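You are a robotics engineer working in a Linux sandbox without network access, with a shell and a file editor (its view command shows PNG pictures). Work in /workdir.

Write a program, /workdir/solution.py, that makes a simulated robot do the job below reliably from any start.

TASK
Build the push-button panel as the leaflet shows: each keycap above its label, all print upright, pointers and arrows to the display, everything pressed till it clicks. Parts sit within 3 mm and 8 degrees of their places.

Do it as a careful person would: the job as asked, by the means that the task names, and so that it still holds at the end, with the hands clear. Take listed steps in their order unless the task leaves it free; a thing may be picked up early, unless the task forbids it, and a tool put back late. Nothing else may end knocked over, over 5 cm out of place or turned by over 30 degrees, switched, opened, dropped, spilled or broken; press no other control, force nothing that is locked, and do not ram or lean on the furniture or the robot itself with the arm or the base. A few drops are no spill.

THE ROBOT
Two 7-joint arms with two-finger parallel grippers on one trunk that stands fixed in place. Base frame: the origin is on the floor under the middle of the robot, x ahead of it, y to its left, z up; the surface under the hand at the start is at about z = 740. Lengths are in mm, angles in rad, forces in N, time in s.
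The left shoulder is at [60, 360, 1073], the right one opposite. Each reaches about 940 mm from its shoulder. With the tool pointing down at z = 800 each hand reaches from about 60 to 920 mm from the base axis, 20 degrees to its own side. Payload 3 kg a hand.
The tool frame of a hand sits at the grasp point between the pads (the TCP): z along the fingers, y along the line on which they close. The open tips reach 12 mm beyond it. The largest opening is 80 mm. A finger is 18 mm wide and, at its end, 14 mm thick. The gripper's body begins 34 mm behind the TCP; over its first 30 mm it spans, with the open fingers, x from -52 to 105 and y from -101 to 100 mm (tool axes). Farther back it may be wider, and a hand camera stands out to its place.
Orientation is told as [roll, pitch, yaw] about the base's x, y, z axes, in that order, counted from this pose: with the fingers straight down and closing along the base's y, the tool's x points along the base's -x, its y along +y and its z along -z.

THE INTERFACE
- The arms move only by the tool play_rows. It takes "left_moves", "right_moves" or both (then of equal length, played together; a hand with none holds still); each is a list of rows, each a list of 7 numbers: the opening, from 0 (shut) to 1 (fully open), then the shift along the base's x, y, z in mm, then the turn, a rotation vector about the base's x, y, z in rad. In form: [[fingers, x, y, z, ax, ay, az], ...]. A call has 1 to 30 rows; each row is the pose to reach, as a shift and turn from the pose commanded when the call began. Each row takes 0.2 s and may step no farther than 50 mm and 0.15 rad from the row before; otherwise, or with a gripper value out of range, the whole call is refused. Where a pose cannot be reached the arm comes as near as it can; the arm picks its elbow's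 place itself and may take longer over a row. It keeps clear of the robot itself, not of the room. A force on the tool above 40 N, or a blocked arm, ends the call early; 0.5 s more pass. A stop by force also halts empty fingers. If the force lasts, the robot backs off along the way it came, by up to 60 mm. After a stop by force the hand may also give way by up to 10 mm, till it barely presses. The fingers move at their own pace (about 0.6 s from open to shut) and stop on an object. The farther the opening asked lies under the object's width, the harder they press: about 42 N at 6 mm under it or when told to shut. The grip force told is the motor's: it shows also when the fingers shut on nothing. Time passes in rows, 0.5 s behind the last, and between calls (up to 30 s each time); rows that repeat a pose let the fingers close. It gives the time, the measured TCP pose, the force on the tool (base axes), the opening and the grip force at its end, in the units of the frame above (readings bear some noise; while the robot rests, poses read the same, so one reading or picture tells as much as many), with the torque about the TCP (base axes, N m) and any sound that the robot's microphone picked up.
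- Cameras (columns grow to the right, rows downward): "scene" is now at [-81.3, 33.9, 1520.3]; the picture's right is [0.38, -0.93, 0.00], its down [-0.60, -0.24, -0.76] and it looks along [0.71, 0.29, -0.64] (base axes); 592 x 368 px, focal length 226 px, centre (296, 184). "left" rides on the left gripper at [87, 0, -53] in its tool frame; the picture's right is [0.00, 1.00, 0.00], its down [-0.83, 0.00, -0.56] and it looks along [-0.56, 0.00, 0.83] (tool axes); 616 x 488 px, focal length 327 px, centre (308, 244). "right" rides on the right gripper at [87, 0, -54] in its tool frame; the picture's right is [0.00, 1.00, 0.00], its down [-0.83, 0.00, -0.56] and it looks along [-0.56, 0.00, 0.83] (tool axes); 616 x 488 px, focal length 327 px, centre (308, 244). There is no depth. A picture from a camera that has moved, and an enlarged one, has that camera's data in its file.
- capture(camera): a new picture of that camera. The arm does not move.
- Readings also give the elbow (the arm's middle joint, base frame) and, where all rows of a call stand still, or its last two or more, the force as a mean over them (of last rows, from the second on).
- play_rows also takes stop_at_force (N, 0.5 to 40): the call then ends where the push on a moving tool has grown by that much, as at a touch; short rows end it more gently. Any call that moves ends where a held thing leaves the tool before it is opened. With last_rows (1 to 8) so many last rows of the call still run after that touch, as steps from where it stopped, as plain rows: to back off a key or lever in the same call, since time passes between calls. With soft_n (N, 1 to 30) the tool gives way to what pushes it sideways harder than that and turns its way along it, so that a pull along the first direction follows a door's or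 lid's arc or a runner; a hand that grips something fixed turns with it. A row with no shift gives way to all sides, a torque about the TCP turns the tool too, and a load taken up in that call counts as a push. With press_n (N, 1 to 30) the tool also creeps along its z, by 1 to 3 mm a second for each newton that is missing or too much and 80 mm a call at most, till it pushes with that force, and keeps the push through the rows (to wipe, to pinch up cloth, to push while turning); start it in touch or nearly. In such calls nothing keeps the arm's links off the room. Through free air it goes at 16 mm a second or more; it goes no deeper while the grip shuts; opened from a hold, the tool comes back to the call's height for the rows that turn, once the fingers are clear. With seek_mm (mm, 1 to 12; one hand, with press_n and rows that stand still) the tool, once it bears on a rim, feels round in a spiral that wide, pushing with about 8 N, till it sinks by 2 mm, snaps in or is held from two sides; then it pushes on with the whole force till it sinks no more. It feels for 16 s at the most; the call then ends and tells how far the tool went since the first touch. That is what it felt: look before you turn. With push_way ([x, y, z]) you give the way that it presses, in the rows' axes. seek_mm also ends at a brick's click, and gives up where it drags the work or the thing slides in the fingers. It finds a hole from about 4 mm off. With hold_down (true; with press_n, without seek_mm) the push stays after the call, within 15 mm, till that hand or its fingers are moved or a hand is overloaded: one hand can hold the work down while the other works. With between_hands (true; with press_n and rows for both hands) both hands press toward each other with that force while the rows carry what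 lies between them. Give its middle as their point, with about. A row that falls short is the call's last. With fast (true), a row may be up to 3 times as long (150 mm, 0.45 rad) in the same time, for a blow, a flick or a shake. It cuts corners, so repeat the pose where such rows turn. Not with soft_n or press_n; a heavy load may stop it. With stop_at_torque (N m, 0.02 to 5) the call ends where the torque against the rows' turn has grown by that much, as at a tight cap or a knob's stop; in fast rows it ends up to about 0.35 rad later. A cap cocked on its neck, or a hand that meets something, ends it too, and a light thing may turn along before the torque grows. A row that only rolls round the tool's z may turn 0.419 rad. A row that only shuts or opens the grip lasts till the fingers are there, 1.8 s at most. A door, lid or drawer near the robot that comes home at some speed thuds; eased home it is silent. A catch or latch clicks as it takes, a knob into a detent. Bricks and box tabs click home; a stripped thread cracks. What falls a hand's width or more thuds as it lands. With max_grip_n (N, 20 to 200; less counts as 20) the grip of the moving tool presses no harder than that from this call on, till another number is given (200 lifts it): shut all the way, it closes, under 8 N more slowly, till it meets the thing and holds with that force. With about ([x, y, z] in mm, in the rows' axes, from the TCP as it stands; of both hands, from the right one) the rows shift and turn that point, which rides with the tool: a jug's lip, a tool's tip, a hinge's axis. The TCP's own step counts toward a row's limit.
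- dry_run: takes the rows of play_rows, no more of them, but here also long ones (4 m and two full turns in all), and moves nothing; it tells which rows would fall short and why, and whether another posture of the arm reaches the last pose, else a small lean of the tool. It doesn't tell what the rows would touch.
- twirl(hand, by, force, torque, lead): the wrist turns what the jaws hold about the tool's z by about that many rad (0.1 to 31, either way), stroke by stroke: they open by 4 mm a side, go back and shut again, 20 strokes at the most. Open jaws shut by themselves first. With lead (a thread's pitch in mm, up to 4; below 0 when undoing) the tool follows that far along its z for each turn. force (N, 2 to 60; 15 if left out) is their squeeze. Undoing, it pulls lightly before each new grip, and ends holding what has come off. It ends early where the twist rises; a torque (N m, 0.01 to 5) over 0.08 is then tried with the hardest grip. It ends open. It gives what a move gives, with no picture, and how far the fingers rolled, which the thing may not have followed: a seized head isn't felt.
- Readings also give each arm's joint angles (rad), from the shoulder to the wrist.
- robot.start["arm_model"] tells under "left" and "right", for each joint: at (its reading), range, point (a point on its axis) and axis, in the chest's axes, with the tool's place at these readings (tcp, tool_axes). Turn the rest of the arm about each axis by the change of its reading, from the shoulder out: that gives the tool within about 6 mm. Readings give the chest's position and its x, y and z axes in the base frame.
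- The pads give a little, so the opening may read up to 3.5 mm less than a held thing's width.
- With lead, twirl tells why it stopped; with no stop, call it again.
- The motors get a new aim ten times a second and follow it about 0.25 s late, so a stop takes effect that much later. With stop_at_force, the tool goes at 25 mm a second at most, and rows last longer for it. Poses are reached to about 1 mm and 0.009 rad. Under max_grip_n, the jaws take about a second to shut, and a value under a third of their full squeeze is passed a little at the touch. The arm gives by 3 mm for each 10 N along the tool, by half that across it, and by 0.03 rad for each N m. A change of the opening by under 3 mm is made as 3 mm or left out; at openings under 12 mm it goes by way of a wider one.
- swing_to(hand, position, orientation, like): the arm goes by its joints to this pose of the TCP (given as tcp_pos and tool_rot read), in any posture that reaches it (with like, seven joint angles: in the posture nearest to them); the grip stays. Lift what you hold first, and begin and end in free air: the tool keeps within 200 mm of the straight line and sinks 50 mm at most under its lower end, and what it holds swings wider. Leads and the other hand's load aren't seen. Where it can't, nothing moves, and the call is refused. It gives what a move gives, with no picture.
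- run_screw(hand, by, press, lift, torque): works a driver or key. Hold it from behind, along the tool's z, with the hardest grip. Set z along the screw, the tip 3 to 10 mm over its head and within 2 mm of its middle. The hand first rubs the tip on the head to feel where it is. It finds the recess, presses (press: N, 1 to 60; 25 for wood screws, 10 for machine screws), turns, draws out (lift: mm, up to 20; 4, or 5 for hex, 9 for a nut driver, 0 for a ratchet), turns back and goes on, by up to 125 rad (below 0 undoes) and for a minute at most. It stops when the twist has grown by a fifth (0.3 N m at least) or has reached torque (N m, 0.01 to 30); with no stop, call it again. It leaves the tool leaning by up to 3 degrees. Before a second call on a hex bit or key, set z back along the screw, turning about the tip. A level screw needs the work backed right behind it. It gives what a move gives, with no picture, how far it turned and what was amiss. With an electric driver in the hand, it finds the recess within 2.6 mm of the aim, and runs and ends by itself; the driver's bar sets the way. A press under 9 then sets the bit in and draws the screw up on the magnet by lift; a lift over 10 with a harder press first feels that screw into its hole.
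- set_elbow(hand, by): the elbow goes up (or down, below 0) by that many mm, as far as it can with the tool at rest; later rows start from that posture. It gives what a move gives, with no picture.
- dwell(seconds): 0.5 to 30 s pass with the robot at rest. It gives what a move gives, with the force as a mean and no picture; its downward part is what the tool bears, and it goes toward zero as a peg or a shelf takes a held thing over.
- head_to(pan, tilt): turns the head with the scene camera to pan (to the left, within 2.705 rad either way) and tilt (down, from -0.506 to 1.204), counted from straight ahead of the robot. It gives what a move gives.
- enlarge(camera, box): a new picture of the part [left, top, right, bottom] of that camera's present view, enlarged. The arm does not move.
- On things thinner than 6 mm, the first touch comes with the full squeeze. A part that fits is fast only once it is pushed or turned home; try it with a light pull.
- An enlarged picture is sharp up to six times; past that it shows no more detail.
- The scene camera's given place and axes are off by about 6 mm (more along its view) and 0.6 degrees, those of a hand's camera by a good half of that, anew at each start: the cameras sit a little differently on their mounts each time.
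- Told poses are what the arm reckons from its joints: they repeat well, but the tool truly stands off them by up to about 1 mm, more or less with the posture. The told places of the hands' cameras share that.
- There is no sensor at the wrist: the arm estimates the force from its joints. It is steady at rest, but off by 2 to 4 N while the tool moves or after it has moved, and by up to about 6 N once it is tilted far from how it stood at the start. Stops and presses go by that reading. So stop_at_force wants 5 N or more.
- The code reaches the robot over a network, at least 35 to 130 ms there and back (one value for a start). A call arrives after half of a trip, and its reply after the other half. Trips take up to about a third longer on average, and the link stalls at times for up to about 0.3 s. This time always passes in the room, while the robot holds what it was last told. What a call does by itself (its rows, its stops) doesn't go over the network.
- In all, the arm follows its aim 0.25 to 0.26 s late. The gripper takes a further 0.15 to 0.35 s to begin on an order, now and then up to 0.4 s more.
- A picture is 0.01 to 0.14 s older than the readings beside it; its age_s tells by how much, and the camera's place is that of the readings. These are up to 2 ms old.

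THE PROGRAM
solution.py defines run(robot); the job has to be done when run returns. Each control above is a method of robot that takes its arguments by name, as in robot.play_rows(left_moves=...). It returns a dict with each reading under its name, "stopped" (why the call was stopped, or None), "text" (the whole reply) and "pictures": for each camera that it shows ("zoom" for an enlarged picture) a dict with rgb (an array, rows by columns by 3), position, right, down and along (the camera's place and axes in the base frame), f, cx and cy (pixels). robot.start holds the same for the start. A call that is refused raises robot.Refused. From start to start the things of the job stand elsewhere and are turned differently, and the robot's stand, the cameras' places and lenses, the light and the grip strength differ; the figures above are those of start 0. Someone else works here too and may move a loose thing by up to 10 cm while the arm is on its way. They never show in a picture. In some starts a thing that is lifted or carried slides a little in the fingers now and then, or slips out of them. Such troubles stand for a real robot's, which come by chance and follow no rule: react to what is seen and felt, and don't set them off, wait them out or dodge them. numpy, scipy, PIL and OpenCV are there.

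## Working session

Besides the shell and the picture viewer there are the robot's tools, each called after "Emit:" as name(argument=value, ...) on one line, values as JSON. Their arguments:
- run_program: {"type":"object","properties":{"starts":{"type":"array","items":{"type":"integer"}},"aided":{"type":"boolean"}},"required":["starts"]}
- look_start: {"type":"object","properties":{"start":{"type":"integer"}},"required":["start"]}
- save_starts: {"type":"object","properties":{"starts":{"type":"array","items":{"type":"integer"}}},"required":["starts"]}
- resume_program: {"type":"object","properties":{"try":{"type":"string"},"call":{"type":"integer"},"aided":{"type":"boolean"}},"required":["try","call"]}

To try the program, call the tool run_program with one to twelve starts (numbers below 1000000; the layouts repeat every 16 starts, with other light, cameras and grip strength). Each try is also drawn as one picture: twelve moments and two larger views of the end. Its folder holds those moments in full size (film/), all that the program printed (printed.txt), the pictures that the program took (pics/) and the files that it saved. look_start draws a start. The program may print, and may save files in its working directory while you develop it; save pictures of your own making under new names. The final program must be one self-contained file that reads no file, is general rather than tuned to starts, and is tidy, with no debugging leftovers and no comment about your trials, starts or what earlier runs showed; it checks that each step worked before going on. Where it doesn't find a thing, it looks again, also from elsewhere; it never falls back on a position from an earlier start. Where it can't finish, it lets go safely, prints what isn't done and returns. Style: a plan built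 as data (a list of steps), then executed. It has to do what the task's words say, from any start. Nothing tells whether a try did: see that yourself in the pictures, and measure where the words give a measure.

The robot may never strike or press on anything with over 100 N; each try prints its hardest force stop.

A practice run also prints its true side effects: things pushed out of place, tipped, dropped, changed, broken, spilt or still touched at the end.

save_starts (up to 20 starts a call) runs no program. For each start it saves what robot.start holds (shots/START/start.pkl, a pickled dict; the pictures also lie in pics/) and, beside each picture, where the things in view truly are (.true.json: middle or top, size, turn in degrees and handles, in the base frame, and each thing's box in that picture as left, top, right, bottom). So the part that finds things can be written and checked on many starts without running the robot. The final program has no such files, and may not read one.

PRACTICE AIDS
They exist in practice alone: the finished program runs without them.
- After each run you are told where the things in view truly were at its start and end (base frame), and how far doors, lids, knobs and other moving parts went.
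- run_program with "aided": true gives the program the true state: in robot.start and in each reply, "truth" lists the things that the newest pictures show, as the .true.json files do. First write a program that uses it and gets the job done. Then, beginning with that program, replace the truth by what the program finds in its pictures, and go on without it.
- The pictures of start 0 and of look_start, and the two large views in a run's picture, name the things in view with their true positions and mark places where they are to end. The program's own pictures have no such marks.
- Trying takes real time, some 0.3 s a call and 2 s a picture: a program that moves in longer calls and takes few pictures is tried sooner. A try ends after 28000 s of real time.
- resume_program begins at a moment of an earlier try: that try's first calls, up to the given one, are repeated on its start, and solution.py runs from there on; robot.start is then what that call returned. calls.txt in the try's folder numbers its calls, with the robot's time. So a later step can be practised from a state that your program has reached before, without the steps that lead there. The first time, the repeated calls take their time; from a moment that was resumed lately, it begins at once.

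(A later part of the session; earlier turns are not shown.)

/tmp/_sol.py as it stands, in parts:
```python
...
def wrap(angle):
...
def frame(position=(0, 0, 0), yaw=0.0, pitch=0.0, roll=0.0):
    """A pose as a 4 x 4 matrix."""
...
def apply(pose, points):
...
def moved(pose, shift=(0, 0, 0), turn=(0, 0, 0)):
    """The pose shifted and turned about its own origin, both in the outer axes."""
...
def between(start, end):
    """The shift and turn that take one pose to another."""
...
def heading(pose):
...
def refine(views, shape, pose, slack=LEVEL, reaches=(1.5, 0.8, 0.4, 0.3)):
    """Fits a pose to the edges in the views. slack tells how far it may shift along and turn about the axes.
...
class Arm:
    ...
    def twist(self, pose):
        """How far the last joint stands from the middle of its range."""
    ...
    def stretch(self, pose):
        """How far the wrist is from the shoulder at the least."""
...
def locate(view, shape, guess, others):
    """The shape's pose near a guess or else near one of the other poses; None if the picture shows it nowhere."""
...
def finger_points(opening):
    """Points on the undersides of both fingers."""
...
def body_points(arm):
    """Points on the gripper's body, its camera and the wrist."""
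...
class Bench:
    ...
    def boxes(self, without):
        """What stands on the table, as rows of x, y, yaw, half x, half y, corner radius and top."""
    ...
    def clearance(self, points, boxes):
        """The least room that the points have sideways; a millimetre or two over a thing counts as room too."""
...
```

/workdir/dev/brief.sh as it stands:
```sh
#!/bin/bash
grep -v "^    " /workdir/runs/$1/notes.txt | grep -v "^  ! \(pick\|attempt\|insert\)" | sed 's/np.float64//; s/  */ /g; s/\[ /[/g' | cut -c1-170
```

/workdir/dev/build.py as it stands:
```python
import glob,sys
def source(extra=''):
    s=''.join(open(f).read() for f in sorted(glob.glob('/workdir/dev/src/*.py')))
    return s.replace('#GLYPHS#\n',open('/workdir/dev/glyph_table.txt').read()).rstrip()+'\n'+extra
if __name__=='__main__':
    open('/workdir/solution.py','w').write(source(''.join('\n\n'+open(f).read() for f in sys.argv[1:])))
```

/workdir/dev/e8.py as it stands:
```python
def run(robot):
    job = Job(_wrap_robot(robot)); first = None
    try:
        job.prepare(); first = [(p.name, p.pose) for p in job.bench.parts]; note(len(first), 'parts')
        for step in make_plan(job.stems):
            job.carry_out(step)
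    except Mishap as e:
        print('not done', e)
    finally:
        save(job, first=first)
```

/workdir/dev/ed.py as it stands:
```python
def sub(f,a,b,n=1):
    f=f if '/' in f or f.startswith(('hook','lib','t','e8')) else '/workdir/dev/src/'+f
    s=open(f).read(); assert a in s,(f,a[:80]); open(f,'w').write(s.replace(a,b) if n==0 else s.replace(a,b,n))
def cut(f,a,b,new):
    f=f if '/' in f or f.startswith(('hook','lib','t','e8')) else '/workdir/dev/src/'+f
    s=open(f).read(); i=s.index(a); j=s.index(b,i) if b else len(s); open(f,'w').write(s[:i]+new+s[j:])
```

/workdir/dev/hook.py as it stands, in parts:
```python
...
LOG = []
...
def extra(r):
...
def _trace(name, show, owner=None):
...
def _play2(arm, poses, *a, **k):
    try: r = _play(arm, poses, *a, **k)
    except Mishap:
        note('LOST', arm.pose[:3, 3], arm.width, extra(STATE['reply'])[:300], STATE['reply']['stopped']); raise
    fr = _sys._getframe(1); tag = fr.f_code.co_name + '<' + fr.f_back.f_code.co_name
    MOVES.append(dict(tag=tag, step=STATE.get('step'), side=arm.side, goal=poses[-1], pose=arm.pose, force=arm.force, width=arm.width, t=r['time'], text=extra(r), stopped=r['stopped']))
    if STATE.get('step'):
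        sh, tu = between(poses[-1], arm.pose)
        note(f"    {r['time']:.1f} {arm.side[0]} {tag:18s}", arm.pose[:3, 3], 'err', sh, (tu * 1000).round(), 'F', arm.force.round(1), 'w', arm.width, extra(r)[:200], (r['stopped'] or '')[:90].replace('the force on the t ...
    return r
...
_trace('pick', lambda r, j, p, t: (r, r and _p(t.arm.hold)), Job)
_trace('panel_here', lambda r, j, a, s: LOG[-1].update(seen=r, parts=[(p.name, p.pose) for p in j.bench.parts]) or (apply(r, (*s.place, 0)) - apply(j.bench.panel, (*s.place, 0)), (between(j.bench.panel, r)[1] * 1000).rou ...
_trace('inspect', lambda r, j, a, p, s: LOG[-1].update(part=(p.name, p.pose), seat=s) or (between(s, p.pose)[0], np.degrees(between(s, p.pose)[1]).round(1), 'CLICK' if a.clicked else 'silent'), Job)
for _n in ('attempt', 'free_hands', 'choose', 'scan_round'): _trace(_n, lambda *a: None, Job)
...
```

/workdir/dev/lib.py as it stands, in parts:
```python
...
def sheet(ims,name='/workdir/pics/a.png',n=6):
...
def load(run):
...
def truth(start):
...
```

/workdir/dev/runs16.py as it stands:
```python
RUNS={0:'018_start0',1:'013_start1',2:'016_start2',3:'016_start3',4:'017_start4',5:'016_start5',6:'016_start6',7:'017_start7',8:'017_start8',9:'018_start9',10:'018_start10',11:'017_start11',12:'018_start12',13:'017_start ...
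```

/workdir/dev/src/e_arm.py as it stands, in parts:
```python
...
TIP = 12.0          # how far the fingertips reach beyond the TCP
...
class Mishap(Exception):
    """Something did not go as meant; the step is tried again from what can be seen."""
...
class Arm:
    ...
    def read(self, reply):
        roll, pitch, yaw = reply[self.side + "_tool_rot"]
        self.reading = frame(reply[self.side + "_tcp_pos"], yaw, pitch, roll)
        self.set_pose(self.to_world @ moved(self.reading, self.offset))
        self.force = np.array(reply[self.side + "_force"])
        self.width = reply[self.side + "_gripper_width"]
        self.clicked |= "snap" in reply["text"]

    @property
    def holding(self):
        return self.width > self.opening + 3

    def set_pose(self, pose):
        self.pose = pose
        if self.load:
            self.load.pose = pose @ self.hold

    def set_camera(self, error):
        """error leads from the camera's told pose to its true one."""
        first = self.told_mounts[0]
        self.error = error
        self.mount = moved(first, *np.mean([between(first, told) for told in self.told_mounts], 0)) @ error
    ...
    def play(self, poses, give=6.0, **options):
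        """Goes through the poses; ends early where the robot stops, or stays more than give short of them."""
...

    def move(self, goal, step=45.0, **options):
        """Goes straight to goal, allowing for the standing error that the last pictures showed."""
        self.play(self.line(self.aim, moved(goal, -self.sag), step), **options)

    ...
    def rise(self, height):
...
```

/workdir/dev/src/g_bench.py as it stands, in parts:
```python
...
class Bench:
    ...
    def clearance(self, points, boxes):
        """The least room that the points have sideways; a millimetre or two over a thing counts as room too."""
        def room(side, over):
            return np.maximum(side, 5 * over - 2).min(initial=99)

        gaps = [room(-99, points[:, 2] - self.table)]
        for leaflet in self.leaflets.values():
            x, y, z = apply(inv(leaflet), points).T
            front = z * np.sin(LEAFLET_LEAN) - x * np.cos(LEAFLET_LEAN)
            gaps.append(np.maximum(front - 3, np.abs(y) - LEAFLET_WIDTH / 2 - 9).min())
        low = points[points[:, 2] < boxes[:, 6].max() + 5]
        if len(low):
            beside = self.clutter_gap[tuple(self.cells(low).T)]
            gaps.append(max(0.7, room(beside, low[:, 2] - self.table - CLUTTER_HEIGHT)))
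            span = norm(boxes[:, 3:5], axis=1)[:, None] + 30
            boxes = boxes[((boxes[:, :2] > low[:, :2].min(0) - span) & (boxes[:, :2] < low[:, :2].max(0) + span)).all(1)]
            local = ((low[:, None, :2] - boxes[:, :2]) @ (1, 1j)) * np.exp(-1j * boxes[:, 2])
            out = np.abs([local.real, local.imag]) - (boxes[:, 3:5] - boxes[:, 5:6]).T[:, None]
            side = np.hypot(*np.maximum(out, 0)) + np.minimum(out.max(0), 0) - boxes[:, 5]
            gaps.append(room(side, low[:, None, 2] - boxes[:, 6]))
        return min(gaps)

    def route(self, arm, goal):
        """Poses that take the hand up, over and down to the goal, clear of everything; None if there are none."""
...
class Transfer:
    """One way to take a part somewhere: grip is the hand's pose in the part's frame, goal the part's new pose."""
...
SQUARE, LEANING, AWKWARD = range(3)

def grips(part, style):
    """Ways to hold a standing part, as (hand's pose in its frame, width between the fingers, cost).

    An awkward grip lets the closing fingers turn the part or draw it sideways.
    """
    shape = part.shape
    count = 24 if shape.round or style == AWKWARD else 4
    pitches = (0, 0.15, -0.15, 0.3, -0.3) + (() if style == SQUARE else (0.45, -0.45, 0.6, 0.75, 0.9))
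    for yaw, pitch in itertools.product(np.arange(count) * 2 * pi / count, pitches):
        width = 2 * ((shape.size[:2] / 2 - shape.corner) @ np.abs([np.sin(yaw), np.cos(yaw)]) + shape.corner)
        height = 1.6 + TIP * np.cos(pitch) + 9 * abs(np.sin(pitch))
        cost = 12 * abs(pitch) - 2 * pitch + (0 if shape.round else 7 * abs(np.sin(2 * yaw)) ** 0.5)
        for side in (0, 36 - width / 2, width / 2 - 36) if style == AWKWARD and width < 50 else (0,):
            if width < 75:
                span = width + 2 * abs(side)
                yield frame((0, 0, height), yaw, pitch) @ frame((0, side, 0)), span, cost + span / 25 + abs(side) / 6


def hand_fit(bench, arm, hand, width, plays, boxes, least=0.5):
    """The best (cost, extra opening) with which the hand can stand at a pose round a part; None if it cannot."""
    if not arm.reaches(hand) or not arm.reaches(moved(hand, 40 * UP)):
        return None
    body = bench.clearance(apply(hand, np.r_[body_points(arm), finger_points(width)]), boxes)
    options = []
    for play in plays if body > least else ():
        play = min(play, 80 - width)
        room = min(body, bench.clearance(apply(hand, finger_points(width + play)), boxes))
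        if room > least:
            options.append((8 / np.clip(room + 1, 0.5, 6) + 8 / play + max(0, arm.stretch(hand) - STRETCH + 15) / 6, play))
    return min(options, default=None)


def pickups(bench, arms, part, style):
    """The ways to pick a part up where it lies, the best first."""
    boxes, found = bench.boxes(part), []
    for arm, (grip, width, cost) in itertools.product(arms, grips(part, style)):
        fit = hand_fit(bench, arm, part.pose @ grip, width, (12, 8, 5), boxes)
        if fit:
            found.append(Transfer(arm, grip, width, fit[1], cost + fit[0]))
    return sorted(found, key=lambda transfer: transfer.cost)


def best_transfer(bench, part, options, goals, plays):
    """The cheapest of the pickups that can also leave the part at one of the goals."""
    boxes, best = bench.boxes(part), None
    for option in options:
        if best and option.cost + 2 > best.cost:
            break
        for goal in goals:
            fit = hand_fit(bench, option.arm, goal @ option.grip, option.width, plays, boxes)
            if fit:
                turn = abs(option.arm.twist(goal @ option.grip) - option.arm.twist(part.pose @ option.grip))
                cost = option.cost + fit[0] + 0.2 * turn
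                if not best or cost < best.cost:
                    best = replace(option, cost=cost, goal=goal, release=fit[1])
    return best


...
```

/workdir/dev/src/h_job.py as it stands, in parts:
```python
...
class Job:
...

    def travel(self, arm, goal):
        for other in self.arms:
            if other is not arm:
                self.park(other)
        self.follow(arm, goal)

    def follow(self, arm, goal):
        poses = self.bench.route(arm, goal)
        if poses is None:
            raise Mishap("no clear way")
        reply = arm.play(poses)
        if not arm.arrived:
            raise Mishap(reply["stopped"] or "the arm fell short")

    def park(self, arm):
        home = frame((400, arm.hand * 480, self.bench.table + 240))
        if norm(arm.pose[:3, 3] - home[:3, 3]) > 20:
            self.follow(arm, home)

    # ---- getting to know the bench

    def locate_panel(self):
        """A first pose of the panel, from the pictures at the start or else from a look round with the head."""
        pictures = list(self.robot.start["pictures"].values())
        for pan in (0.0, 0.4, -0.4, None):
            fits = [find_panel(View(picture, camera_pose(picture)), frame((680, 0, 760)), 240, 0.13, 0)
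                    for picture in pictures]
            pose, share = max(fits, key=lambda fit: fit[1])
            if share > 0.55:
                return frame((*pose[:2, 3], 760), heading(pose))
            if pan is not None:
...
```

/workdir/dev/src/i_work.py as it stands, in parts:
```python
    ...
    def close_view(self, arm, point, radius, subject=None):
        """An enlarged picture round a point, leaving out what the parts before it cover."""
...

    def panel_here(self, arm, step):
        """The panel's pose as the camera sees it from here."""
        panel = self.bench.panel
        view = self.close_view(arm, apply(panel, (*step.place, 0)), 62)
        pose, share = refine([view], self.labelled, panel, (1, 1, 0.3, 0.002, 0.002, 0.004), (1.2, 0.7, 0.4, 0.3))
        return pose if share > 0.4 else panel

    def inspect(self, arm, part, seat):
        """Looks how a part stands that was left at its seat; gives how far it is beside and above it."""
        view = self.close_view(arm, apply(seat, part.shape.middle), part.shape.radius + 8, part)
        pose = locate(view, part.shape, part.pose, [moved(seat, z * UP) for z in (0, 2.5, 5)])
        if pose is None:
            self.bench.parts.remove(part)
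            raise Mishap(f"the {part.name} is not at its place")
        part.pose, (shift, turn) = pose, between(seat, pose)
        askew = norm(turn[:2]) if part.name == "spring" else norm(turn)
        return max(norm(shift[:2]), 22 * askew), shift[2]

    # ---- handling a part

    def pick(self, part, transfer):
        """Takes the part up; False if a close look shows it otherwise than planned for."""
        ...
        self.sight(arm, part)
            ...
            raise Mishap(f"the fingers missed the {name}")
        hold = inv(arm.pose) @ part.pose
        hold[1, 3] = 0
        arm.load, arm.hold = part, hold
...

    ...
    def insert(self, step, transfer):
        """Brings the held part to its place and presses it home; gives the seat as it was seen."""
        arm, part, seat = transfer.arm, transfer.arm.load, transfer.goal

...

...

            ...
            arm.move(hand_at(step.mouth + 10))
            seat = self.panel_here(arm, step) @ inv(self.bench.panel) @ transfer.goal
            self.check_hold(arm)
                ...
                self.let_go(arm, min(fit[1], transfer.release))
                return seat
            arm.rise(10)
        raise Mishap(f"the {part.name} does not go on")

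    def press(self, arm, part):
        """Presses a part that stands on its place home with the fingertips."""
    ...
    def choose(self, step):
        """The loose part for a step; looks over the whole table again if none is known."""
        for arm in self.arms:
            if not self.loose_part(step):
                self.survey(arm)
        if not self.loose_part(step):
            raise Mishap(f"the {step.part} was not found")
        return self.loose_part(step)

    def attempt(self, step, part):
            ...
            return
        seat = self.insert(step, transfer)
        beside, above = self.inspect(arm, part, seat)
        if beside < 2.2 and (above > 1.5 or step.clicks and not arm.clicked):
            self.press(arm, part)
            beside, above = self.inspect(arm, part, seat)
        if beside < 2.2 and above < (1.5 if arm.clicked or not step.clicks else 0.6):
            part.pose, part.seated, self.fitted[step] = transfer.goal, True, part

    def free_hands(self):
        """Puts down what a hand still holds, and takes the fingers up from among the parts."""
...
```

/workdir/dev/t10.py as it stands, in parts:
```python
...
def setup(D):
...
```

```bash
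cd /workdir/dev && cat t10.py t25.py t24.py runs16.py; ./brief.sh 019_start5 | tail -22; python - <<'E'
from lib import *
D=load('019_start5'); print(D['panel'][:3,3],{k:(v[:3,3],heading(v)) for k,v in D['leaflets'].items()})
for n,p in D['first']: print(n,p[:2,3].round(),round(np.degrees(heading(p))),end='; ')
E
```

```text
from lib import *
NAMES=dict(zip('zero one two three four five six seven eight nine stop start'.split(),list('0123456789')+['STOP','START']))
def myname(n):
    for k,v in [('time dial','blue ring'),('power dial','orange ring'),('spring','spring'),('knob','knob'),('bezel','bezel'),('display','display'),('open','OPEN')]:
        if k in n.lower(): return v
    return NAMES.get(n.split()[0]) if 'keycap' in n else None
class Fake:
    def __init__(s,st): s.start=st
def setup(D):
    job=Job(Fake(D['start'])); b=job.bench=Bench(D['panel']); b.leaflets=D['leaflets']; b.parts=[Part(*p) for p in D.get('first') or D['parts']]; b.note_clutter(np.ones(b.clutter.shape,bool),D['clutter'])
    for a in job.arms: a.mount=D['mounts'][a.side]
    job.stems=D['stems']; return job
def dry(job,verbose=True):
    b=job.bench
    for step in make_plan(job.stems):
        part=job.loose_part(step)
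        for k in range(3):
            t0=time.time(); t=plan_transfer(b,job.arms,part,step.seats(b.panel))
            if not t: print(step.part,'NONE',part.pose[:2,3]); part.pose=step.seats(b.panel)[0]; break
            a=t.arm; a.opening=a.width=t.width+t.play; g=moved(part.pose@t.grip,28*UP); r1=b.route(a,g); a.pose=a.aim=part.pose@t.grip; a.load=part; a.width=t.width
            g=moved(t.goal,(30-step.depth if t.final else 20)*UP)@t.grip; r2=b.route(a,g); a.load=None; a.pose=a.aim=moved(t.goal@t.grip,28*UP)
            e=np.degrees(Rotation.from_matrix(t.grip[:3,:3]).as_euler('xyz'))
            if verbose or not(r1 and r2) or t.cost>15: print(f'{step.part:12s}',part.pose[:2,3].round(),a.side,e[1:].round(),t.play,t.release,round(t.cost,1),t.final,r1 and len(r1),r2 and len(r2),round(time.time()-t0,1))
            part.pose=t.goal
            if t.final: break
        part.seated=True
if __name__=='__main__':
    D=load(sys.argv[1]); print({k:(v[:3,3],heading(v)) for k,v in D['leaflets'].items()}); dry(setup(D))
    cv2.imwrite('/workdir/pics/a.png',D['clutter'][::-1,::-1]*255)
from t10 import *
from runs16 import RUNS
def twist2(a,h):
    ax=apply(inv(h),a.shoulder); return wrap(-np.arctan2(-ax[1],-ax[0])-a.twist_middle)
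for s,name in ((5,'spring'),(13,'display')):
    D=load(RUNS[s]); job=setup(D); b=job.bench; part=[p for p in b.parts if p.name==name][0]; a=job.arms[0]; boxes=b.boxes(part); R=[]; BP=body_points(a); sh=part.shape
    if s==5: print(D['start']['arm_model']['left']['range'],a.twist_middle,job.arms[1].twist_middle,[ (np.round(p),np.round(x,2)) for p,x in zip(D['start']['arm_model']['left']['point'],D['start']['arm_model']['left']['axis'])])
    for yaw in np.arange(-180,180,7.5):
        y=np.radians(yaw)-heading(part.pose); w=2*((sh.size[:2]/2-sh.corner)@np.abs([np.sin(y),np.cos(y)])+sh.corner)
        for pitch in np.arange(-.45,.95,.15):
          for roll,k in ((0,0),(0,1),(0,-1),(.25,0),(-.25,0)):
            d=k*(72-w)/2; op=80 if k else w+8
            h=frame(part.pose[:3,3]+UP*(1.6+TIP*np.cos(pitch)+9*abs(np.sin(pitch))+abs(roll)*(op/2+14)),np.radians(yaw),pitch,roll)@frame((0,d,0))
            if abs(twist2(a,h))>2.8 or a.stretch(h)>STRETCH: continue
            c=b.clearance(apply(h,BP),boxes); f=b.clearance(apply(h,finger_points(op)),boxes)
            R.append((yaw,pitch,roll,d,c,f,a.stretch(h),a.stretch(moved(h,40*UP)),twist2(a,h),np.degrees(wrap(y))))
    R=np.array(R); 
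    for Q in (R[(R[:,2]==0)&(R[:,3]==0)],R[R[:,3]!=0],R[R[:,2]!=0]):
        m=np.minimum(np.minimum(Q[:,4],Q[:,5]*3),STRETCH+5-np.maximum(Q[:,6],Q[:,7])); print(Q[np.argsort(-m)[:4]])
from t10 import *
from runs16 import RUNS
want=sorted([s.part for s in make_plan({k:(0,0) for k in CAP_PRINTS})])
for s in map(int,sys.argv[1:]):
    D=load(RUNS[s]); P=D['first']; names=[n for n,_ in P]; miss=list(want)
    for n in names:
        if n in miss: miss.remove(n)
    bad=[]
    for t in truth(s):
        n=myname(t['name'])
        if not n: continue
        m,p=min(P,key=lambda q:norm(q[1][:2,3]-t['centre'][:2])); d=norm(p[:2,3]-t['centre'][:2]); a=np.degrees(wrap(heading(p)-np.radians(t['yaw']+90)))
        if m!=n or d>4 or (abs(a)>4 and n!='spring'): bad.append((n,m,round(d),round(a)))
    print('##',s,len(P),'missing',miss,'bad',bad,'leaflets',[(v[:2,3]-D['panel'][:2,3]).round().tolist() for v in D['leaflets'].values()],flush=True)
    job=setup(D)
    try: dry(job,False)
    except Exception as e: print(repr(e))
RUNS={0:'018_start0',1:'013_start1',2:'016_start2',3:'016_start3',4:'017_start4',5:'016_start5',6:'016_start6',7:'017_start7',8:'017_start8',9:'018_start9',10:'018_start10',11:'017_start11',12:'018_start12',13:'017_start13',14:'018_start14',15:'017_start15'}
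feel_in [665.14 196.29 770.39]
inspect [-1.21 -0.18 0.49] [0.1 -0.7 -0.7] CLICK
== knob 41
plan_transfer knob [467.02 252.48 740.16] [0. 0. 70.2] ('left', '[0. 0. 13.6] [0. 0. 0.]', 12, 6, (6.1), True)
sight knob [467.75 250.32 740.79] [0. 0. 70.6]
pick True [-0.71 0. -13.49] [0.1 0. -0.2]
check_hold [-0.23 0.2 -14.06] [0.2 -1.7 -0.1]
panel_here [-0.52 0.27 0.07] [1.6 0.6 0.8]
check_hold [-4.65 0.49 -12.54] [0.7 8.7 -0.6]
feel_in [663.47 137.16 769.88]
inspect [0.07 -0.17 0.58] [-0. -0.6 -0.3] CLICK
== spring 42
plan_transfer spring [885. 339.32 740.16] [-0. -0. 4.3] None
plan_transfer spring [885. 339.32 740.16] [-0. -0. 4.3] None
plan_transfer spring [885. 339.32 740.16] [-0. -0. 4.3] None
plan_transfer spring [885. 339.32 740.16] [-0. -0. 4.3] None
plan_transfer spring [885. 339.32 740.16] [-0. -0. 4.3] None
plan_transfer spring [885. 339.32 740.16] [-0. -0. 4.3] None
plan_transfer spring [885. 339.32 740.16] [-0. -0. 4.3] None
plan_transfer spring [885. 339.32 740.16] [-0. -0. 4.3] None
plan_transfer spring [885. 339.32 740.16] [-0. -0. 4.3] None
plan_transfer spring [885. 339.32 740.16] [-0. -0. 4.3] None
[665.09 105.55 760.16] {(145, 0): (array([807.38,  91.21, 740.16]), np.float64(0.004567530550951717)), (155, -730): (array([ 824.35, -632.27,  740.16]), np.float64(-2.9748454777064264e-05))}
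spring [885. 339.] 4; blue ring [757. 338.] -153; OPEN [600. 369.] -72; knob [599. 296.] -30; bezel [908. 471.] 128; orange ring [557. 502.] -157; knob [467. 252.] 70; 5 [541.  84.] 21; 9 [ 497. -120.] 140; 0 [462.  45.] -99; display [448. 131.] 147; 3 [ 793. -160.] -97; 2 [680. -82.] 102; START [ 625. -210.] 85; 7 [ 624. -122.] 63; 6 [ 721. -274.] -50; 4 [ 569. -292.] 15; STOP [ 563. -138.] -74; 1 [ 457. -173.] 148; 8 [ 423. -105.] 172; 
```

Emit:
look_start(start=5)

```text
time: 0.0
left_tcp_pos: [541.9, 328.5, 1078.2]
left_tool_rot: [0.0, 0.0, -0.002]
left_force: [0.0, 0.0, 0.0]
left_torque: [0.0, 0.0, 0.0]
left_gripper_width: 80.0
left_gripper_force: 0.0
left_joint angles: [-0.01, -0.197, 0.073, 2.274, 0.016, 1.066, 0.052]
left_elbow: [79.0, 354.0, 1399.0]
right_tcp_pos: [524.4, -207.7, 1038.3]
right_tool_rot: [0.0, 0.0, 0.0]
right_force: [0.0, 0.0, 0.0]
right_torque: [0.0, 0.0, 0.0]
right_gripper_width: 80.0
right_gripper_force: 0.1
right_joint angles: [0.208, -0.138, 0.106, 2.316, 0.019, 0.962, 0.304]
right_elbow: [95.1, -344.3, 1397.0]
chest position: [0.2, -0.0, 1073.0]
chest axes: [[1.0, 0.0, 0.0], [0.0, 1.0, 0.0], [0.0, 0.0, 1.0]]
head pan, tilt: [0.178, 0.845]
pictures: runs/021_start5/pics/000_scene.png, runs/021_start5/pics/000_right.png, runs/021_start5/pics/000_left.png
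```

View /workdir/runs/021_start5/pics/000_left.png

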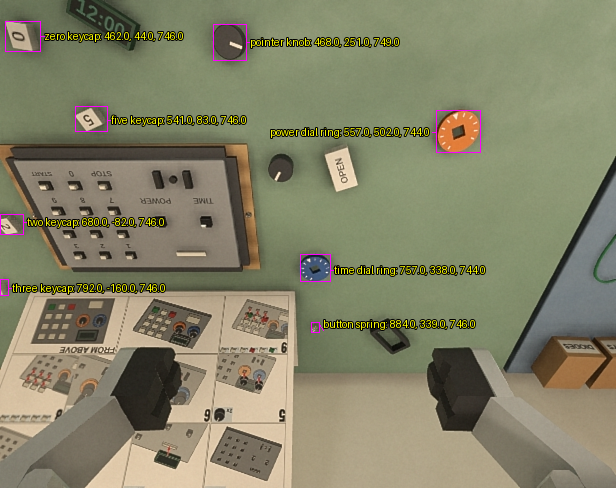

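```bash
cd /workdir/dev && python - <<'E'
from lib import *
for t in truth(5):
    if any(k in t['name'] for k in ('leaflet','spring','panel','wedge','stand','sheet')): print({k:v for k,v in t.items() if k!='box'})
D=load('019_start5'); ims=[]
for l in D['log']:
    if l['tag']=='scan' and not l['args'] and l['side']=='left' and not l['step']: ims.append(l['pic']['rgb'][::-1,::-1])
sheet(ims[:2],n=2)
E
```

```text
{'name': 'button spring', 'centre': [884.0, 339.0, 746.0], 'size': [13.0, 13.0, 12.0], 'yaw': -53.0, 'tilt': 0, 'foot_top_z': [740.0, 752.0]}
```

View /workdir/pics/a.png

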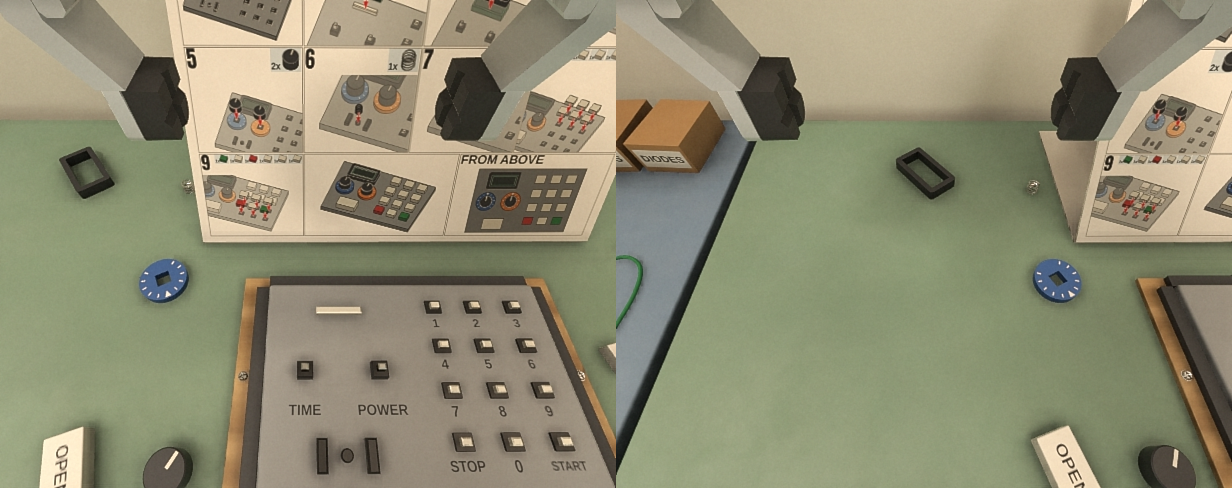

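```bash
cd /workdir/dev && cat > t25.py <<'E'
from t10 import *
from runs16 import RUNS
for s,name in ((5,'spring'),(13,'display')):
    D=load(RUNS[s]); job=setup(D); b=job.bench; part=[p for p in b.parts if p.name==name][0]; a=job.arms[0]; boxes=b.boxes(part); R=[]; BP=body_points(a); sh=part.shape
    if s==5: b.parts=[part]; boxes=b.boxes(part); b.clutter_gap[:]=99
    print(name,part.pose[:3,3],np.degrees(heading(part.pose)))
    for yaw in np.arange(-180,180,7.5):
        y=np.radians(yaw)-heading(part.pose); w=2*((sh.size[:2]/2-sh.corner)@np.abs([np.sin(y),np.cos(y)])+sh.corner)
        for pitch in np.arange(-.45,1.1,.15):
          for roll,k in ((0,0),(0,1),(0,-1),(.15,0),(-.15,0),(.3,0),(-.3,0),(.45,0),(-.45,0)):
            d=k*(72-w)/2; op=80 if k else w+7
            h=frame(part.pose[:3,3],np.radians(yaw),pitch,roll)@frame((0,d,0)); h=moved(h,UP*(b.table+1.6-apply(h,finger_points(op))[:,2].min()))
            if abs(a.twist(h))>TWIST or a.stretch(h)>STRETCH+5: continue
            c=b.clearance(apply(h,BP),boxes); f=b.clearance(apply(h,finger_points(op)),boxes)
            R.append((yaw,pitch,roll,d,c,f,a.stretch(h),a.stretch(moved(h,40*UP)),a.twist(h),h[2,3]-b.table))
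    R=np.array(R); 
    for Q in (R[(R[:,2]==0)&(R[:,3]==0)],R[R[:,3]!=0],R[abs(R[:,2])==.15],R[abs(R[:,2])==.3],R[abs(R[:,2])==.45]):
        m=np.minimum(np.minimum(Q[:,4],Q[:,5]*3),STRETCH+5-np.maximum(Q[:,6],Q[:,7])); print(Q[np.argsort(-m)[:4]])
E
python t25.py
```

```text
spring [885.07 339.47 740.48] 35.662579461073534
[[142.5    0.9    0.     0.    -3.33   0.56 665.91 654.28   2.69  16.11]
 [135.     0.9    0.     0.    -4.49   1.17 673.66 662.63   2.57  16.11]
 [112.5    0.9    0.     0.    -4.83   5.74 713.21 703.87   2.3   16.11]
 [127.5    0.9    0.     0.    -5.19   2.25 684.29 673.85   2.47  16.11]]
[[127.5    0.9    0.   -29.5    4.61   1.95 708.41 698.35   2.47  16.11]
 [135.     0.9    0.   -29.5    2.09   0.82 695.1  684.46   2.56  16.11]
 [127.5    0.75   0.   -29.5    0.55   2.13 711.59 702.55   2.6   16.52]
 [135.     0.75   0.   -29.5   -0.97   0.98 699.28 689.69   2.71  16.52]]
[[142.5    0.9    0.15   0.     2.99   1.14 677.38 666.67   2.64  18.25]
 [135.     0.9    0.15   0.     1.33   2.17 689.36 679.23   2.54  18.25]
 [127.5    0.9    0.15   0.     0.14   3.65 703.9  694.31   2.46  18.25]
 [-45.    -0.45  -0.15   0.    -1.64   2.43 713.63 706.9   -0.23  19.43]]
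[[135.     0.9    0.3    0.     2.49   3.67 710.34 700.9    2.53  20.18]
 [142.5    0.9    0.3    0.     2.49   2.26 694.52 684.53   2.6   20.18]
 [150.     0.9    0.3    0.     2.49   1.3  681.16 670.62   2.69  20.18]
 [-97.5   -0.45   0.3    0.     0.82   6.   707.76 700.71  -1.08  22.22]]
[[  67.5     0.45   -0.45    0.      8.18    6.    707.86  700.51    1.79   24.64]
 [  67.5     0.3    -0.45    0.      6.52    6.    696.88  689.5     1.8    24.56]
 [-112.5    -0.45    0.45    0.      4.34    6.    707.86  700.51   -1.35   24.64]
 [  75.      0.6    -0.45    0.      4.15    6.    705.63  697.58    1.89   24.22]]
display [896.45 245.6  740.49] 69.16200653790811
[[127.5    0.75   0.     0.    17.46   6.   697.49 687.85   2.72  16.52]
 [120.     0.75   0.     0.    15.64   6.   707.55 698.45   2.6   16.52]
 [-45.    -0.45   0.     0.     8.14   6.   708.88 701.16  -0.04  16.32]
 [120.     0.9    0.     0.     4.61   6.   704.38 694.26   2.47  16.11]]
[[127.5    0.75   0.    -9.45  21.18   6.   704.45 694.93   2.71  16.52]
 [120.     0.75   0.     7.26  11.63   6.   701.6  692.41   2.6   16.52]
 [-52.5   -0.45   0.    -9.45  15.69   6.   708.07 700.58  -0.18  16.32]
 [-45.    -0.45   0.   -12.08   6.65   3.69 701.34 693.52  -0.03  16.32]]
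[[112.5    0.9   -0.15   0.    16.6    6.   697.6  687.39   2.39  20.48]
 [120.     0.9   -0.15   0.    15.81   6.   687.74 676.94   2.49  20.32]
 [-60.    -0.45   0.15   0.    16.68   6.   702.6  694.85  -0.27  22.42]
 [127.5    0.9   -0.15   0.    14.79   6.   680.84 669.43   2.61  20.12]]
[[-75.    -0.45   0.3    0.    22.57   6.   694.99 686.98  -0.53  28.92]
 [-67.5   -0.45   0.3    0.    19.65   6.   690.58 682.24  -0.36  28.6 ]
 [112.5    0.9   -0.3    0.    18.49   6.   682.66 671.66   2.4   24.58]
 [105.     0.9   -0.3    0.    20.22   6.   691.42 681.01   2.29  24.81]]
[[ -97.5    -0.3     0.45    0.     23.59    6.    693.16  685.47   -0.92   35.17]
 [ -97.5    -0.45    0.45    0.     30.79    6.    695.79  687.85   -0.98   34.65]
 [-112.5    -0.15    0.45    0.     20.41    6.    699.32  692.18   -1.18   34.21]
 [-105.     -0.3     0.45    0.     26.94    6.    699.05  691.69   -1.07   34.78]]
```

```bash
cd /workdir/dev && python - <<'E'
from ed import *
# grips
cut('g_bench.py','def grips(','def hand_fit(','''def grips(part, style):
    """Ways to hold a standing part, as (hand's pose in its frame, width between the fingers, cost).

    An awkward grip lets the closing fingers turn the part or draw it sideways.
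    """
    shape = part.shape
    count = 72 if style == AWKWARD else 24 if shape.round else 4
    pitches = (0, 0.15, -0.15, 0.3, -0.3) + (() if style == SQUARE else (0.45, -0.45, 0.6, 0.75, 0.9))
    for yaw, pitch in itertools.product(np.arange(count) * 2 * pi / count, pitches):
        width = 2 * ((shape.size[:2] / 2 - shape.corner) @ np.abs([np.sin(yaw), np.cos(yaw)]) + shape.corner)
        height = 1.6 + TIP * np.cos(pitch) + 9 * abs(np.sin(pitch))
        cost = 12 * abs(pitch) - 2 * pitch + (0 if shape.round else 9 * abs(np.sin(2 * yaw)) ** 0.5)
        for share in (0, 0.5, -0.5, 1, -1) if style == AWKWARD and width < 50 else (0,) * (width < 75):
            side = share * (36 - width / 2)
            span = width + 2 * abs(side)
            yield frame((0, 0, height), yaw, pitch) @ frame((0, side, 0)), span, cost + span / 25 + abs(side) / 6


''')
cut('g_bench.py','def pickups(','def best_transfer(','''def pickups(bench, arms, part, style):
    """The ways to pick a part up where it lies, the best first."""
    boxes, found, limit = bench.boxes(part), [], np.inf
    for (grip, width, cost), arm in itertools.product(sorted(grips(part, style), key=lambda grip: grip[2]), arms):
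        fit = cost < limit and hand_fit(bench, arm, part.pose @ grip, width, (12, 8, 5), boxes)
        if fit:
            found.append(Transfer(arm, grip, width, fit[1], cost + fit[0]))
            limit = min(limit, cost + fit[0] + (3 if style == AWKWARD else 20))
    return sorted(found, key=lambda transfer: transfer.cost)


''')
sub('g_bench.py','np.abs(y) - LEAFLET_WIDTH / 2 - 9)','np.abs(y) - LEAFLET_WIDTH / 2 - 7)')
# posture
sub('e_arm.py','''        self.width = reply[self.side + "_gripper_width"]
''','''        self.width = reply[self.side + "_gripper_width"]
        self.joints = reply[self.side + "_joint angles"]
''')
sub('e_arm.py','''    def set_pose(self, pose):''','''    @property
    def wound(self):
        """Whether the upper arm has rolled so far that a shoulder joint may come to its end."""
        return abs(self.joints[2]) > 1.5

    def set_pose(self, pose):''')
sub('e_arm.py','''    def move(self, goal, step''','''    def unwind(self, position):
        """Swings the hand to a position, fingers down, and the arm into the posture that it had at the start."""
        with suppress(self.robot.Refused):
            self.read(self.robot.swing_to(hand=self.side, position=list(position), orientation=[0, 0, 0],
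                                          like=self.robot.start[self.side + "_joint angles"]))
        self.aim = self.to_world @ self.reading

    def move(self, goal, step''')
cut('h_job.py','    def travel(','    # ---- getting to know','''    def travel(self, arm, goal):
        """Takes a hand to the goal, with the other one out of its way."""
        for other in self.arms:
            if other is not arm or arm.wound and not arm.load:
                self.park(other)
        self.follow(arm, goal)

    def follow(self, arm, goal):
        poses = self.bench.route(arm, goal)
        if poses is None:
            raise Mishap("no clear way")
        reply = arm.play(poses)
        if not arm.arrived:
            raise Mishap(reply["stopped"] or "the arm fell short")

    def park(self, arm):
        """Takes a hand aside, high over the table."""
        home = (400.0, arm.hand * 480.0, float(self.bench.table + 240))
        if norm(arm.pose[:3, 3] - home) > 20:
            try:
                self.follow(arm, frame(home))
            except Mishap:
                arm.rise(max(0, home[2] - arm.pose[2, 3]))
                arm.unwind(home)
        if arm.wound:
            arm.unwind(home)
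        if norm(arm.pose[:3, 3] - home) > 20:
            raise Mishap(f"the {arm.side} arm is stuck")

''')
# inspection
cut('i_work.py','    def inspect(','    # ---- handling a part','''    def inspect(self, arm, step, part, goal):
        """Looks how a part stands that was left at its seat; gives how far it is beside and above it."""
        seat = self.seat_here(arm, step, goal)
        view = self.close_view(arm, apply(seat, part.shape.middle), part.shape.radius + 8, part)
        pose = locate(view, part.shape, part.pose, [moved(seat, z * UP) for z in (0, 2.5, 5)])
        if pose is None:
            self.bench.parts.remove(part)
            raise Mishap(f"the {part.name} is not at its place")
        part.pose, (shift, turn) = pose, between(seat, pose)
        askew = norm(turn[:2]) if part.name == "spring" else norm(turn)
        return max(norm(shift[:2]), 22 * askew), shift[2]

''')
cut('i_work.py','    def panel_here(','    def inspect(','''    def seat_here(self, arm, step, seat):
        """The seat's pose as the camera sees it from here, by the print on the panel round it."""
        panel = self.bench.panel
        view = self.close_view(arm, apply(panel, (*step.place, 0)), 62)
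        pose, share = refine([view], self.labelled, panel, (1, 1, 0.3, 0.002, 0.002, 0.004), (1.2, 0.7, 0.4, 0.3))
        return pose @ inv(panel) @ seat if share > 0.4 else seat

''')
sub('i_work.py','seat = self.panel_here(arm, step) @ inv(self.bench.panel) @ transfer.goal','seat = self.seat_here(arm, step, transfer.goal)')
sub('i_work.py','''and presses it home; gives the seat as it was seen."""''','''and presses it home."""''')
sub('i_work.py','''                return seat
''','''                return
''')
cut('i_work.py','        seat = self.insert(step, transfer)','    def free_hands','''        self.insert(step, transfer)
        beside, above = self.inspect(arm, step, part, transfer.goal)
        if beside < 3 and (above > 1.8 or step.clicks and not arm.clicked):
            self.press(arm, part)
            beside, above = self.inspect(arm, step, part, transfer.goal)
        if arm.clicked or beside < 2.5 and above < (0.8 if step.clicks else 1.8):
            part.pose, part.seated, self.fitted[step] = transfer.goal, True, part

''')
sub('i_work.py','''        hold = inv(arm.pose) @ part.pose
''','''        if not transfer.final and not part.shape.round and np.abs(part.shape.size[:2] - arm.width).min() < 2:
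            part.pose = part.pose @ frame(yaw=wrap(4 * heading(transfer.grip)) / 4)
        hold = inv(arm.pose) @ part.pose
''')
sub('i_work.py','''        for arm in self.arms:
            if arm.load and arm.holding:
''','''        for arm in self.arms:
            if arm.load and arm.holding:
                if arm.wound:
                    self.park(arm)
''')
sub('hook.py',"_trace('panel_here', lambda r, j, a, s: LOG[-1].update(seen=r, parts=[(p.name, p.pose) for p in j.bench.parts]) or (apply(r, (*s.place, 0)) - apply(j.bench.panel, (*s.place, 0)), (between(j.bench.panel, r)[1] * 1000).round(1)), Job)",
"_trace('seat_here', lambda r, j, a, s, g: LOG[-1].update(seen=r @ inv(g) @ j.bench.panel, parts=[(p.name, p.pose) for p in j.bench.parts]) or (between(g, r)[0], (between(g, r)[1] * 1000).round(1)), Job)")
sub('hook.py',"_trace('inspect', lambda r, j, a, p, s: LOG[-1].update(part=(p.name, p.pose), seat=s) or (between(s, p.pose)[0], np.degrees(between(s, p.pose)[1]).round(1), 'CLICK' if a.clicked else 'silent'), Job)",
"_trace('inspect', lambda r, j, a, st, p, s: LOG[-1].update(part=(p.name, p.pose), seat=s) or (np.round(r, 1), 'CLICK' if a.clicked else 'silent'), Job)\n_trace('unwind', lambda r, a, p: (a.side, a.pose[:3, 3], a.joints), Arm)")
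sub('hook.py',"goal=poses[-1], pose=arm.pose,","goal=poses[-1], joints=arm.joints, pose=arm.pose,")
sub('hook.py',"'w', arm.width, extra(r)[:200]","'w', arm.width, np.round(arm.joints, 1) if 'follow' in tag else '', extra(r)[:200]")
sub('t16.py',"'panel_here'","'seat_here'")
E
time python t24.py 5 13 0 10; cd /workdir; python dev/build.py dev/hook.py dev/e8.py
```

```text
## 5 20 missing ['9'] bad [('9', '6', 1, -180)] leaflets [[142.0, -14.0], [159.0, -738.0]]
TypeError("can't multiply sequence by non-int of type 'numpy.bool'")
## 13 20 missing ['9'] bad [('9', '6', 1, 180)] leaflets [[141.0, 13.0], [160.0, -738.0]]
TypeError("can't multiply sequence by non-int of type 'numpy.bool'")
## 0 20 missing ['9'] bad [('9', '6', 2, 180)] leaflets [[163.0, 9.0], [157.0, -739.0]]
TypeError("can't multiply sequence by non-int of type 'numpy.bool'")
## 10 20 missing ['9'] bad [('9', '6', 1, -180)] leaflets [[161.0, 2.0], [157.0, -738.0]]
TypeError("can't multiply sequence by non-int of type 'numpy.bool'")
real	0m0.510s
user	0m0.728s
sys	0m0.072s
```

```bash
cd /workdir/dev && python - <<'E'
from ed import *
sub('g_bench.py','''        for share in (0, 0.5, -0.5, 1, -1) if style == AWKWARD and width < 50 else (0,) * (width < 75):
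            side = share * (36 - width / 2)
''','''        if width > 75:
            continue
        for share in (0, 0.5, -0.5, 1, -1) if style == AWKWARD and width < 50 else (0,):
            side = share * (36 - width / 2)
''')
E
time python t24.py 5 13 0 10; cd /workdir; python dev/build.py dev/hook.py dev/e8.py
```

```text
## 5 20 missing ['9'] bad [('9', '6', 1, -180)] leaflets [[142.0, -14.0], [159.0, -738.0]]
spring       [885. 339.] left [52. 90.] 8 10 18.2 False 35 24 3.8
## 13 20 missing ['9'] bad [('9', '6', 1, 180)] leaflets [[141.0, 13.0], [160.0, -738.0]]
display      [896. 246.] left [ -26. -110.] 12 10 20.8 False 13 21 0.5
9            [ 853. -345.] right [-17.  90.] 12 2.4 15.0 True 13 11 0.0
## 0 20 missing ['9'] bad [('9', '6', 2, 180)] leaflets [[163.0, 9.0], [157.0, -739.0]]
## 10 20 missing ['9'] bad [('9', '6', 1, -180)] leaflets [[161.0, 2.0], [157.0, -738.0]]
STOP         [828. -39.] right [17. 15.] 12 10 17.1 False 14 13 0.8
real	0m24.468s
user	0m24.668s
sys	0m0.075s
```

Emit:
run_program(starts=[5,10,6,3])

```text
start 5: the program ran to its end; ended at 743 s after 651 calls; force stops 0; side effects: none; picture: runs/022_start5/film.png
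truly, at the start (base frame, mm): time dial ring middle [757.0, 338.0, 744.0], turned 117.0 degrees; power dial ring middle [557.0, 502.0, 744.0], turned 114.0 degrees; button spring middle [884.0, 339.0, 746.0], turned -53.0 degrees; seven keycap middle [624.0, -123.0, 746.0], turned -27.0 degrees; start keycap middle [625.0, -210.0, 746.0], turned -4.0 degrees; two keycap middle [680.0, -82.0, 746.0], turned 12.0 degrees; four keycap middle [570.0, -292.0, 746.0], turned -75.0 degrees; nine keycap middle [498.0, -121.0, 746.0], turned 50.0 degrees; zero keycap middle [462.0, 44.0, 746.0], turned 171.0 degrees; stop keycap middle [563.0, -139.0, 746.0], turned -164.0 degrees; one keycap middle [458.0, -174.0, 746.0], turned 58.0 degrees; six keycap middle [721.0, -274.0, 746.0], turned -140.0 degrees; three keycap middle [792.0, -160.0, 746.0], turned 173.0 degrees; eight keycap middle [423.0, -106.0, 746.0], turned 82.0 degrees; five keycap middle [541.0, 83.0, 746.0], turned -69.0 degrees; pointer knob middle [468.0, 251.0, 749.0], turned -19.0 degrees
truly, at the end (base frame, mm): time dial ring middle [666.0, 196.0, 764.0], turned -90.0 degrees; power dial ring middle [666.0, 136.0, 764.0], turned -90.0 degrees; seven keycap middle [651.0, 80.0, 769.0], turned -90.0 degrees; start keycap middle [616.0, 8.0, 769.0], turned -90.0 degrees; two keycap middle [721.0, 43.0, 769.0], turned -90.0 degrees; four keycap middle [686.0, 80.0, 769.0], turned -90.0 degrees; nine keycap middle [651.0, 8.0, 769.0], turned -90.0 degrees; zero keycap middle [616.0, 44.0, 769.0], turned -91.0 degrees; stop keycap middle [616.0, 80.0, 769.0], turned -90.0 degrees; one keycap middle [721.0, 79.0, 769.0], turned -90.0 degrees; six keycap middle [686.0, 8.0, 769.0], turned -90.0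 degrees; three keycap middle [721.0, 7.0, 769.0], turned -90.0 degrees; eight keycap middle [651.0, 44.0, 769.0], turned -90.0 degrees; five keycap middle [686.0, 44.0, 769.0], turned -90.0 degrees; pointer knob middle [666.0, 136.0, 778.0], turned -90.0 degrees; pointer knob middle [666.0, 196.0, 778.0], turned -90.0 degrees

start 10: the program ran to its end; ended at 700 s after 652 calls; force stops 0; side effects: none; picture: runs/022_start10/film.png
truly, at the start (base frame, mm): time dial ring middle [527.0, 65.0, 744.0], turned 53.0 degrees; power dial ring middle [684.0, 196.0, 744.0], turned -92.0 degrees; button spring middle [745.0, 186.0, 746.0], turned -113.0 degrees; seven keycap middle [636.0, -275.0, 746.0], turned -145.0 degrees; start keycap middle [840.0, -332.0, 746.0], turned -86.0 degrees; two keycap middle [569.0, -325.0, 746.0], turned 121.0 degrees; four keycap middle [765.0, -358.0, 746.0], turned 139.0 degrees; nine keycap middle [494.0, -165.0, 746.0], turned 152.0 degrees; zero keycap middle [653.0, -229.0, 746.0], turned 119.0 degrees; stop keycap middle [829.0, -38.0, 746.0], turned 62.0 degrees; one keycap middle [547.0, -185.0, 746.0], turned 49.0 degrees; six keycap middle [541.0, -85.0, 746.0], turned 60.0 degrees; three keycap middle [774.0, -237.0, 746.0], turned -13.0 degrees; eight keycap middle [577.0, -387.0, 746.0], turned -173.0 degrees; five keycap middle [718.0, -325.0, 746.0], turned 70.0 degrees; pointer knob middle [564.0, 260.0, 749.0], turned -40.0 degrees
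truly, at the end (base frame, mm): time dial ring middle [716.0, 46.0, 764.0], turned -90.0 degrees; power dial ring middle [716.0, -14.0, 764.0], turned -90.0 degrees; seven keycap middle [701.0, -70.0, 769.0], turned -90.0 degrees; start keycap middle [666.0, -142.0, 769.0], turned -89.0 degrees; two keycap middle [771.0, -106.0, 769.0], turned -90.0 degrees; four keycap middle [736.0, -70.0, 769.0], turned -90.0 degrees; nine keycap middle [701.0, -142.0, 769.0], turned -89.0 degrees; zero keycap middle [666.0, -106.0, 769.0], turned -89.0 degrees; stop keycap middle [666.0, -70.0, 769.0], turned -90.0 degrees; one keycap middle [771.0, -70.0, 769.0], turned -89.0 degrees; six keycap middle [736.0, -142.0, 769.0], turned -90.0 degrees; three keycap middle [771.0, -142.0, 769.0], turned -90.0 degrees; eight keycap middle [701.0, -106.0, 769.0], turned -90.0 degrees; five keycap middle [736.0, -106.0, 769.0], turned -89.0 degrees; pointer knob middle [716.0, -14.0, 778.0], turned -90.0 degrees; pointer knob middle [716.0, 46.0, 778.0], turned -91.0 degrees

start 6: the program ran to its end; ended at 625 s after 609 calls; force stops 0; side effects: none; picture: runs/022_start6/film.png
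truly, at the start (base frame, mm): time dial ring middle [537.0, 64.0, 744.0], turned 31.0 degrees; power dial ring middle [843.0, 290.0, 744.0], turned -72.0 degrees; button spring middle [814.0, 183.0, 746.0], turned 78.0 degrees; seven keycap middle [498.0, -232.0, 746.0], turned 132.0 degrees; start keycap middle [736.0, -295.0, 746.0], turned -149.0 degrees; two keycap middle [620.0, -336.0, 746.0], turned -8.0 degrees; four keycap middle [546.0, -347.0, 746.0], turned -60.0 degrees; nine keycap middle [498.0, -360.0, 746.0], turned 128.0 degrees; zero keycap middle [438.0, -184.0, 746.0], turned -82.0 degrees; stop keycap middle [787.0, -334.0, 746.0], turned -63.0 degrees; one keycap middle [643.0, -234.0, 746.0], turned 56.0 degrees; six keycap middle [543.0, -73.0, 746.0], turned -165.0 degrees; three keycap middle [817.0, -191.0, 746.0], turned -159.0 degrees; eight keycap middle [797.0, -284.0, 746.0], turned 170.0 degrees; five keycap middle [492.0, -24.0, 746.0], turned -2.0 degrees; pointer knob middle [611.0, 370.0, 749.0], turned 155.0 degrees
truly, at the end (base frame, mm): time dial ring middle [717.0, 97.0, 764.0], turned -90.0 degrees; power dial ring middle [717.0, 37.0, 764.0], turned -90.0 degrees; button spring middle [659.0, 67.0, 766.0], turned 45.0 degrees; seven keycap middle [702.0, -19.0, 769.0], turned -90.0 degrees; start keycap middle [667.0, -91.0, 769.0], turned -90.0 degrees; two keycap middle [772.0, -55.0, 769.0], turned -90.0 degrees; four keycap middle [737.0, -19.0, 769.0], turned -90.0 degrees; nine keycap middle [702.0, -91.0, 769.0], turned -90.0 degrees; zero keycap middle [667.0, -55.0, 769.0], turned -90.0 degrees; stop keycap middle [667.0, -19.0, 769.0], turned -90.0 degrees; one keycap middle [772.0, -19.0, 769.0],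 turned -90.0 degrees; six keycap middle [737.0, -91.0, 769.0], turned -90.0 degrees; three keycap middle [772.0, -91.0, 769.0], turned -90.0 degrees; eight keycap middle [702.0, -55.0, 769.0], turned -90.0 degrees; five keycap middle [737.0, -55.0, 769.0], turned -90.0 degrees; pointer knob middle [717.0, 97.0, 778.0], turned -90.0 degrees

start 3: the program ran to its end; ended at 603 s after 592 calls; force stops 0; side effects: none; picture: runs/022_start3/film.png
truly, at the start (base frame, mm): time dial ring middle [524.0, -168.0, 744.0], turned 128.0 degrees; power dial ring middle [816.0, 348.0, 744.0], turned -100.0 degrees; button spring middle [639.0, 371.0, 746.0], turned -110.0 degrees; seven keycap middle [554.0, -88.0, 746.0], turned 7.0 degrees; start keycap middle [730.0, -388.0, 746.0], turned 21.0 degrees; two keycap middle [776.0, -237.0, 746.0], turned 74.0 degrees; four keycap middle [586.0, 33.0, 746.0], turned -22.0 degrees; nine keycap middle [891.0, -313.0, 746.0], turned 152.0 degrees; zero keycap middle [671.0, -234.0, 746.0], turned -158.0 degrees; stop keycap middle [562.0, -319.0, 746.0], turned 81.0 degrees; one keycap middle [595.0, -28.0, 746.0], turned -47.0 degrees; six keycap middle [616.0, -244.0, 746.0], turned -50.0 degrees; three keycap middle [736.0, -318.0, 746.0], turned 171.0 degrees; eight keycap middle [691.0, -310.0, 746.0], turned -32.0 degrees; five keycap middle [501.0, -311.0, 746.0], turned -79.0 degrees; pointer knob middle [576.0, 307.0, 749.0], turned -144.0 degrees
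truly, at the end (base frame, mm): time dial ring middle [716.0, 46.0, 764.0], turned -90.0 degrees; power dial ring middle [716.0, -14.0, 764.0], turned -90.0 degrees; button spring middle [659.0, 17.0, 766.0], turned -135.0 degrees; seven keycap middle [701.0, -70.0, 769.0], turned -90.0 degrees; start keycap middle [666.0, -142.0, 769.0], turned -90.0 degrees; two keycap middle [771.0, -106.0, 769.0], turned -90.0 degrees; four keycap middle [736.0, -70.0, 769.0], turned -90.0 degrees; nine keycap middle [701.0, -142.0, 769.0], turned -89.0 degrees; zero keycap middle [666.0, -106.0, 769.0], turned -90.0 degrees; stop keycap middle [666.0, -70.0, 769.0], turned -90.0 degrees; one keycap middle [771.0, -70.0, 769.0], turned -90.0 degrees; six keycap middle [736.0, -142.0, 769.0], turned -90.0 degrees; three keycap middle [771.0, -142.0, 769.0], turned -90.0 degrees; eight keycap middle [701.0, -106.0, 769.0], turned -90.0 degrees; five keycap middle [736.0, -106.0, 769.0], turned -90.0 degrees; pointer knob middle [716.0, -14.0, 778.0], turned -89.0 degrees
```

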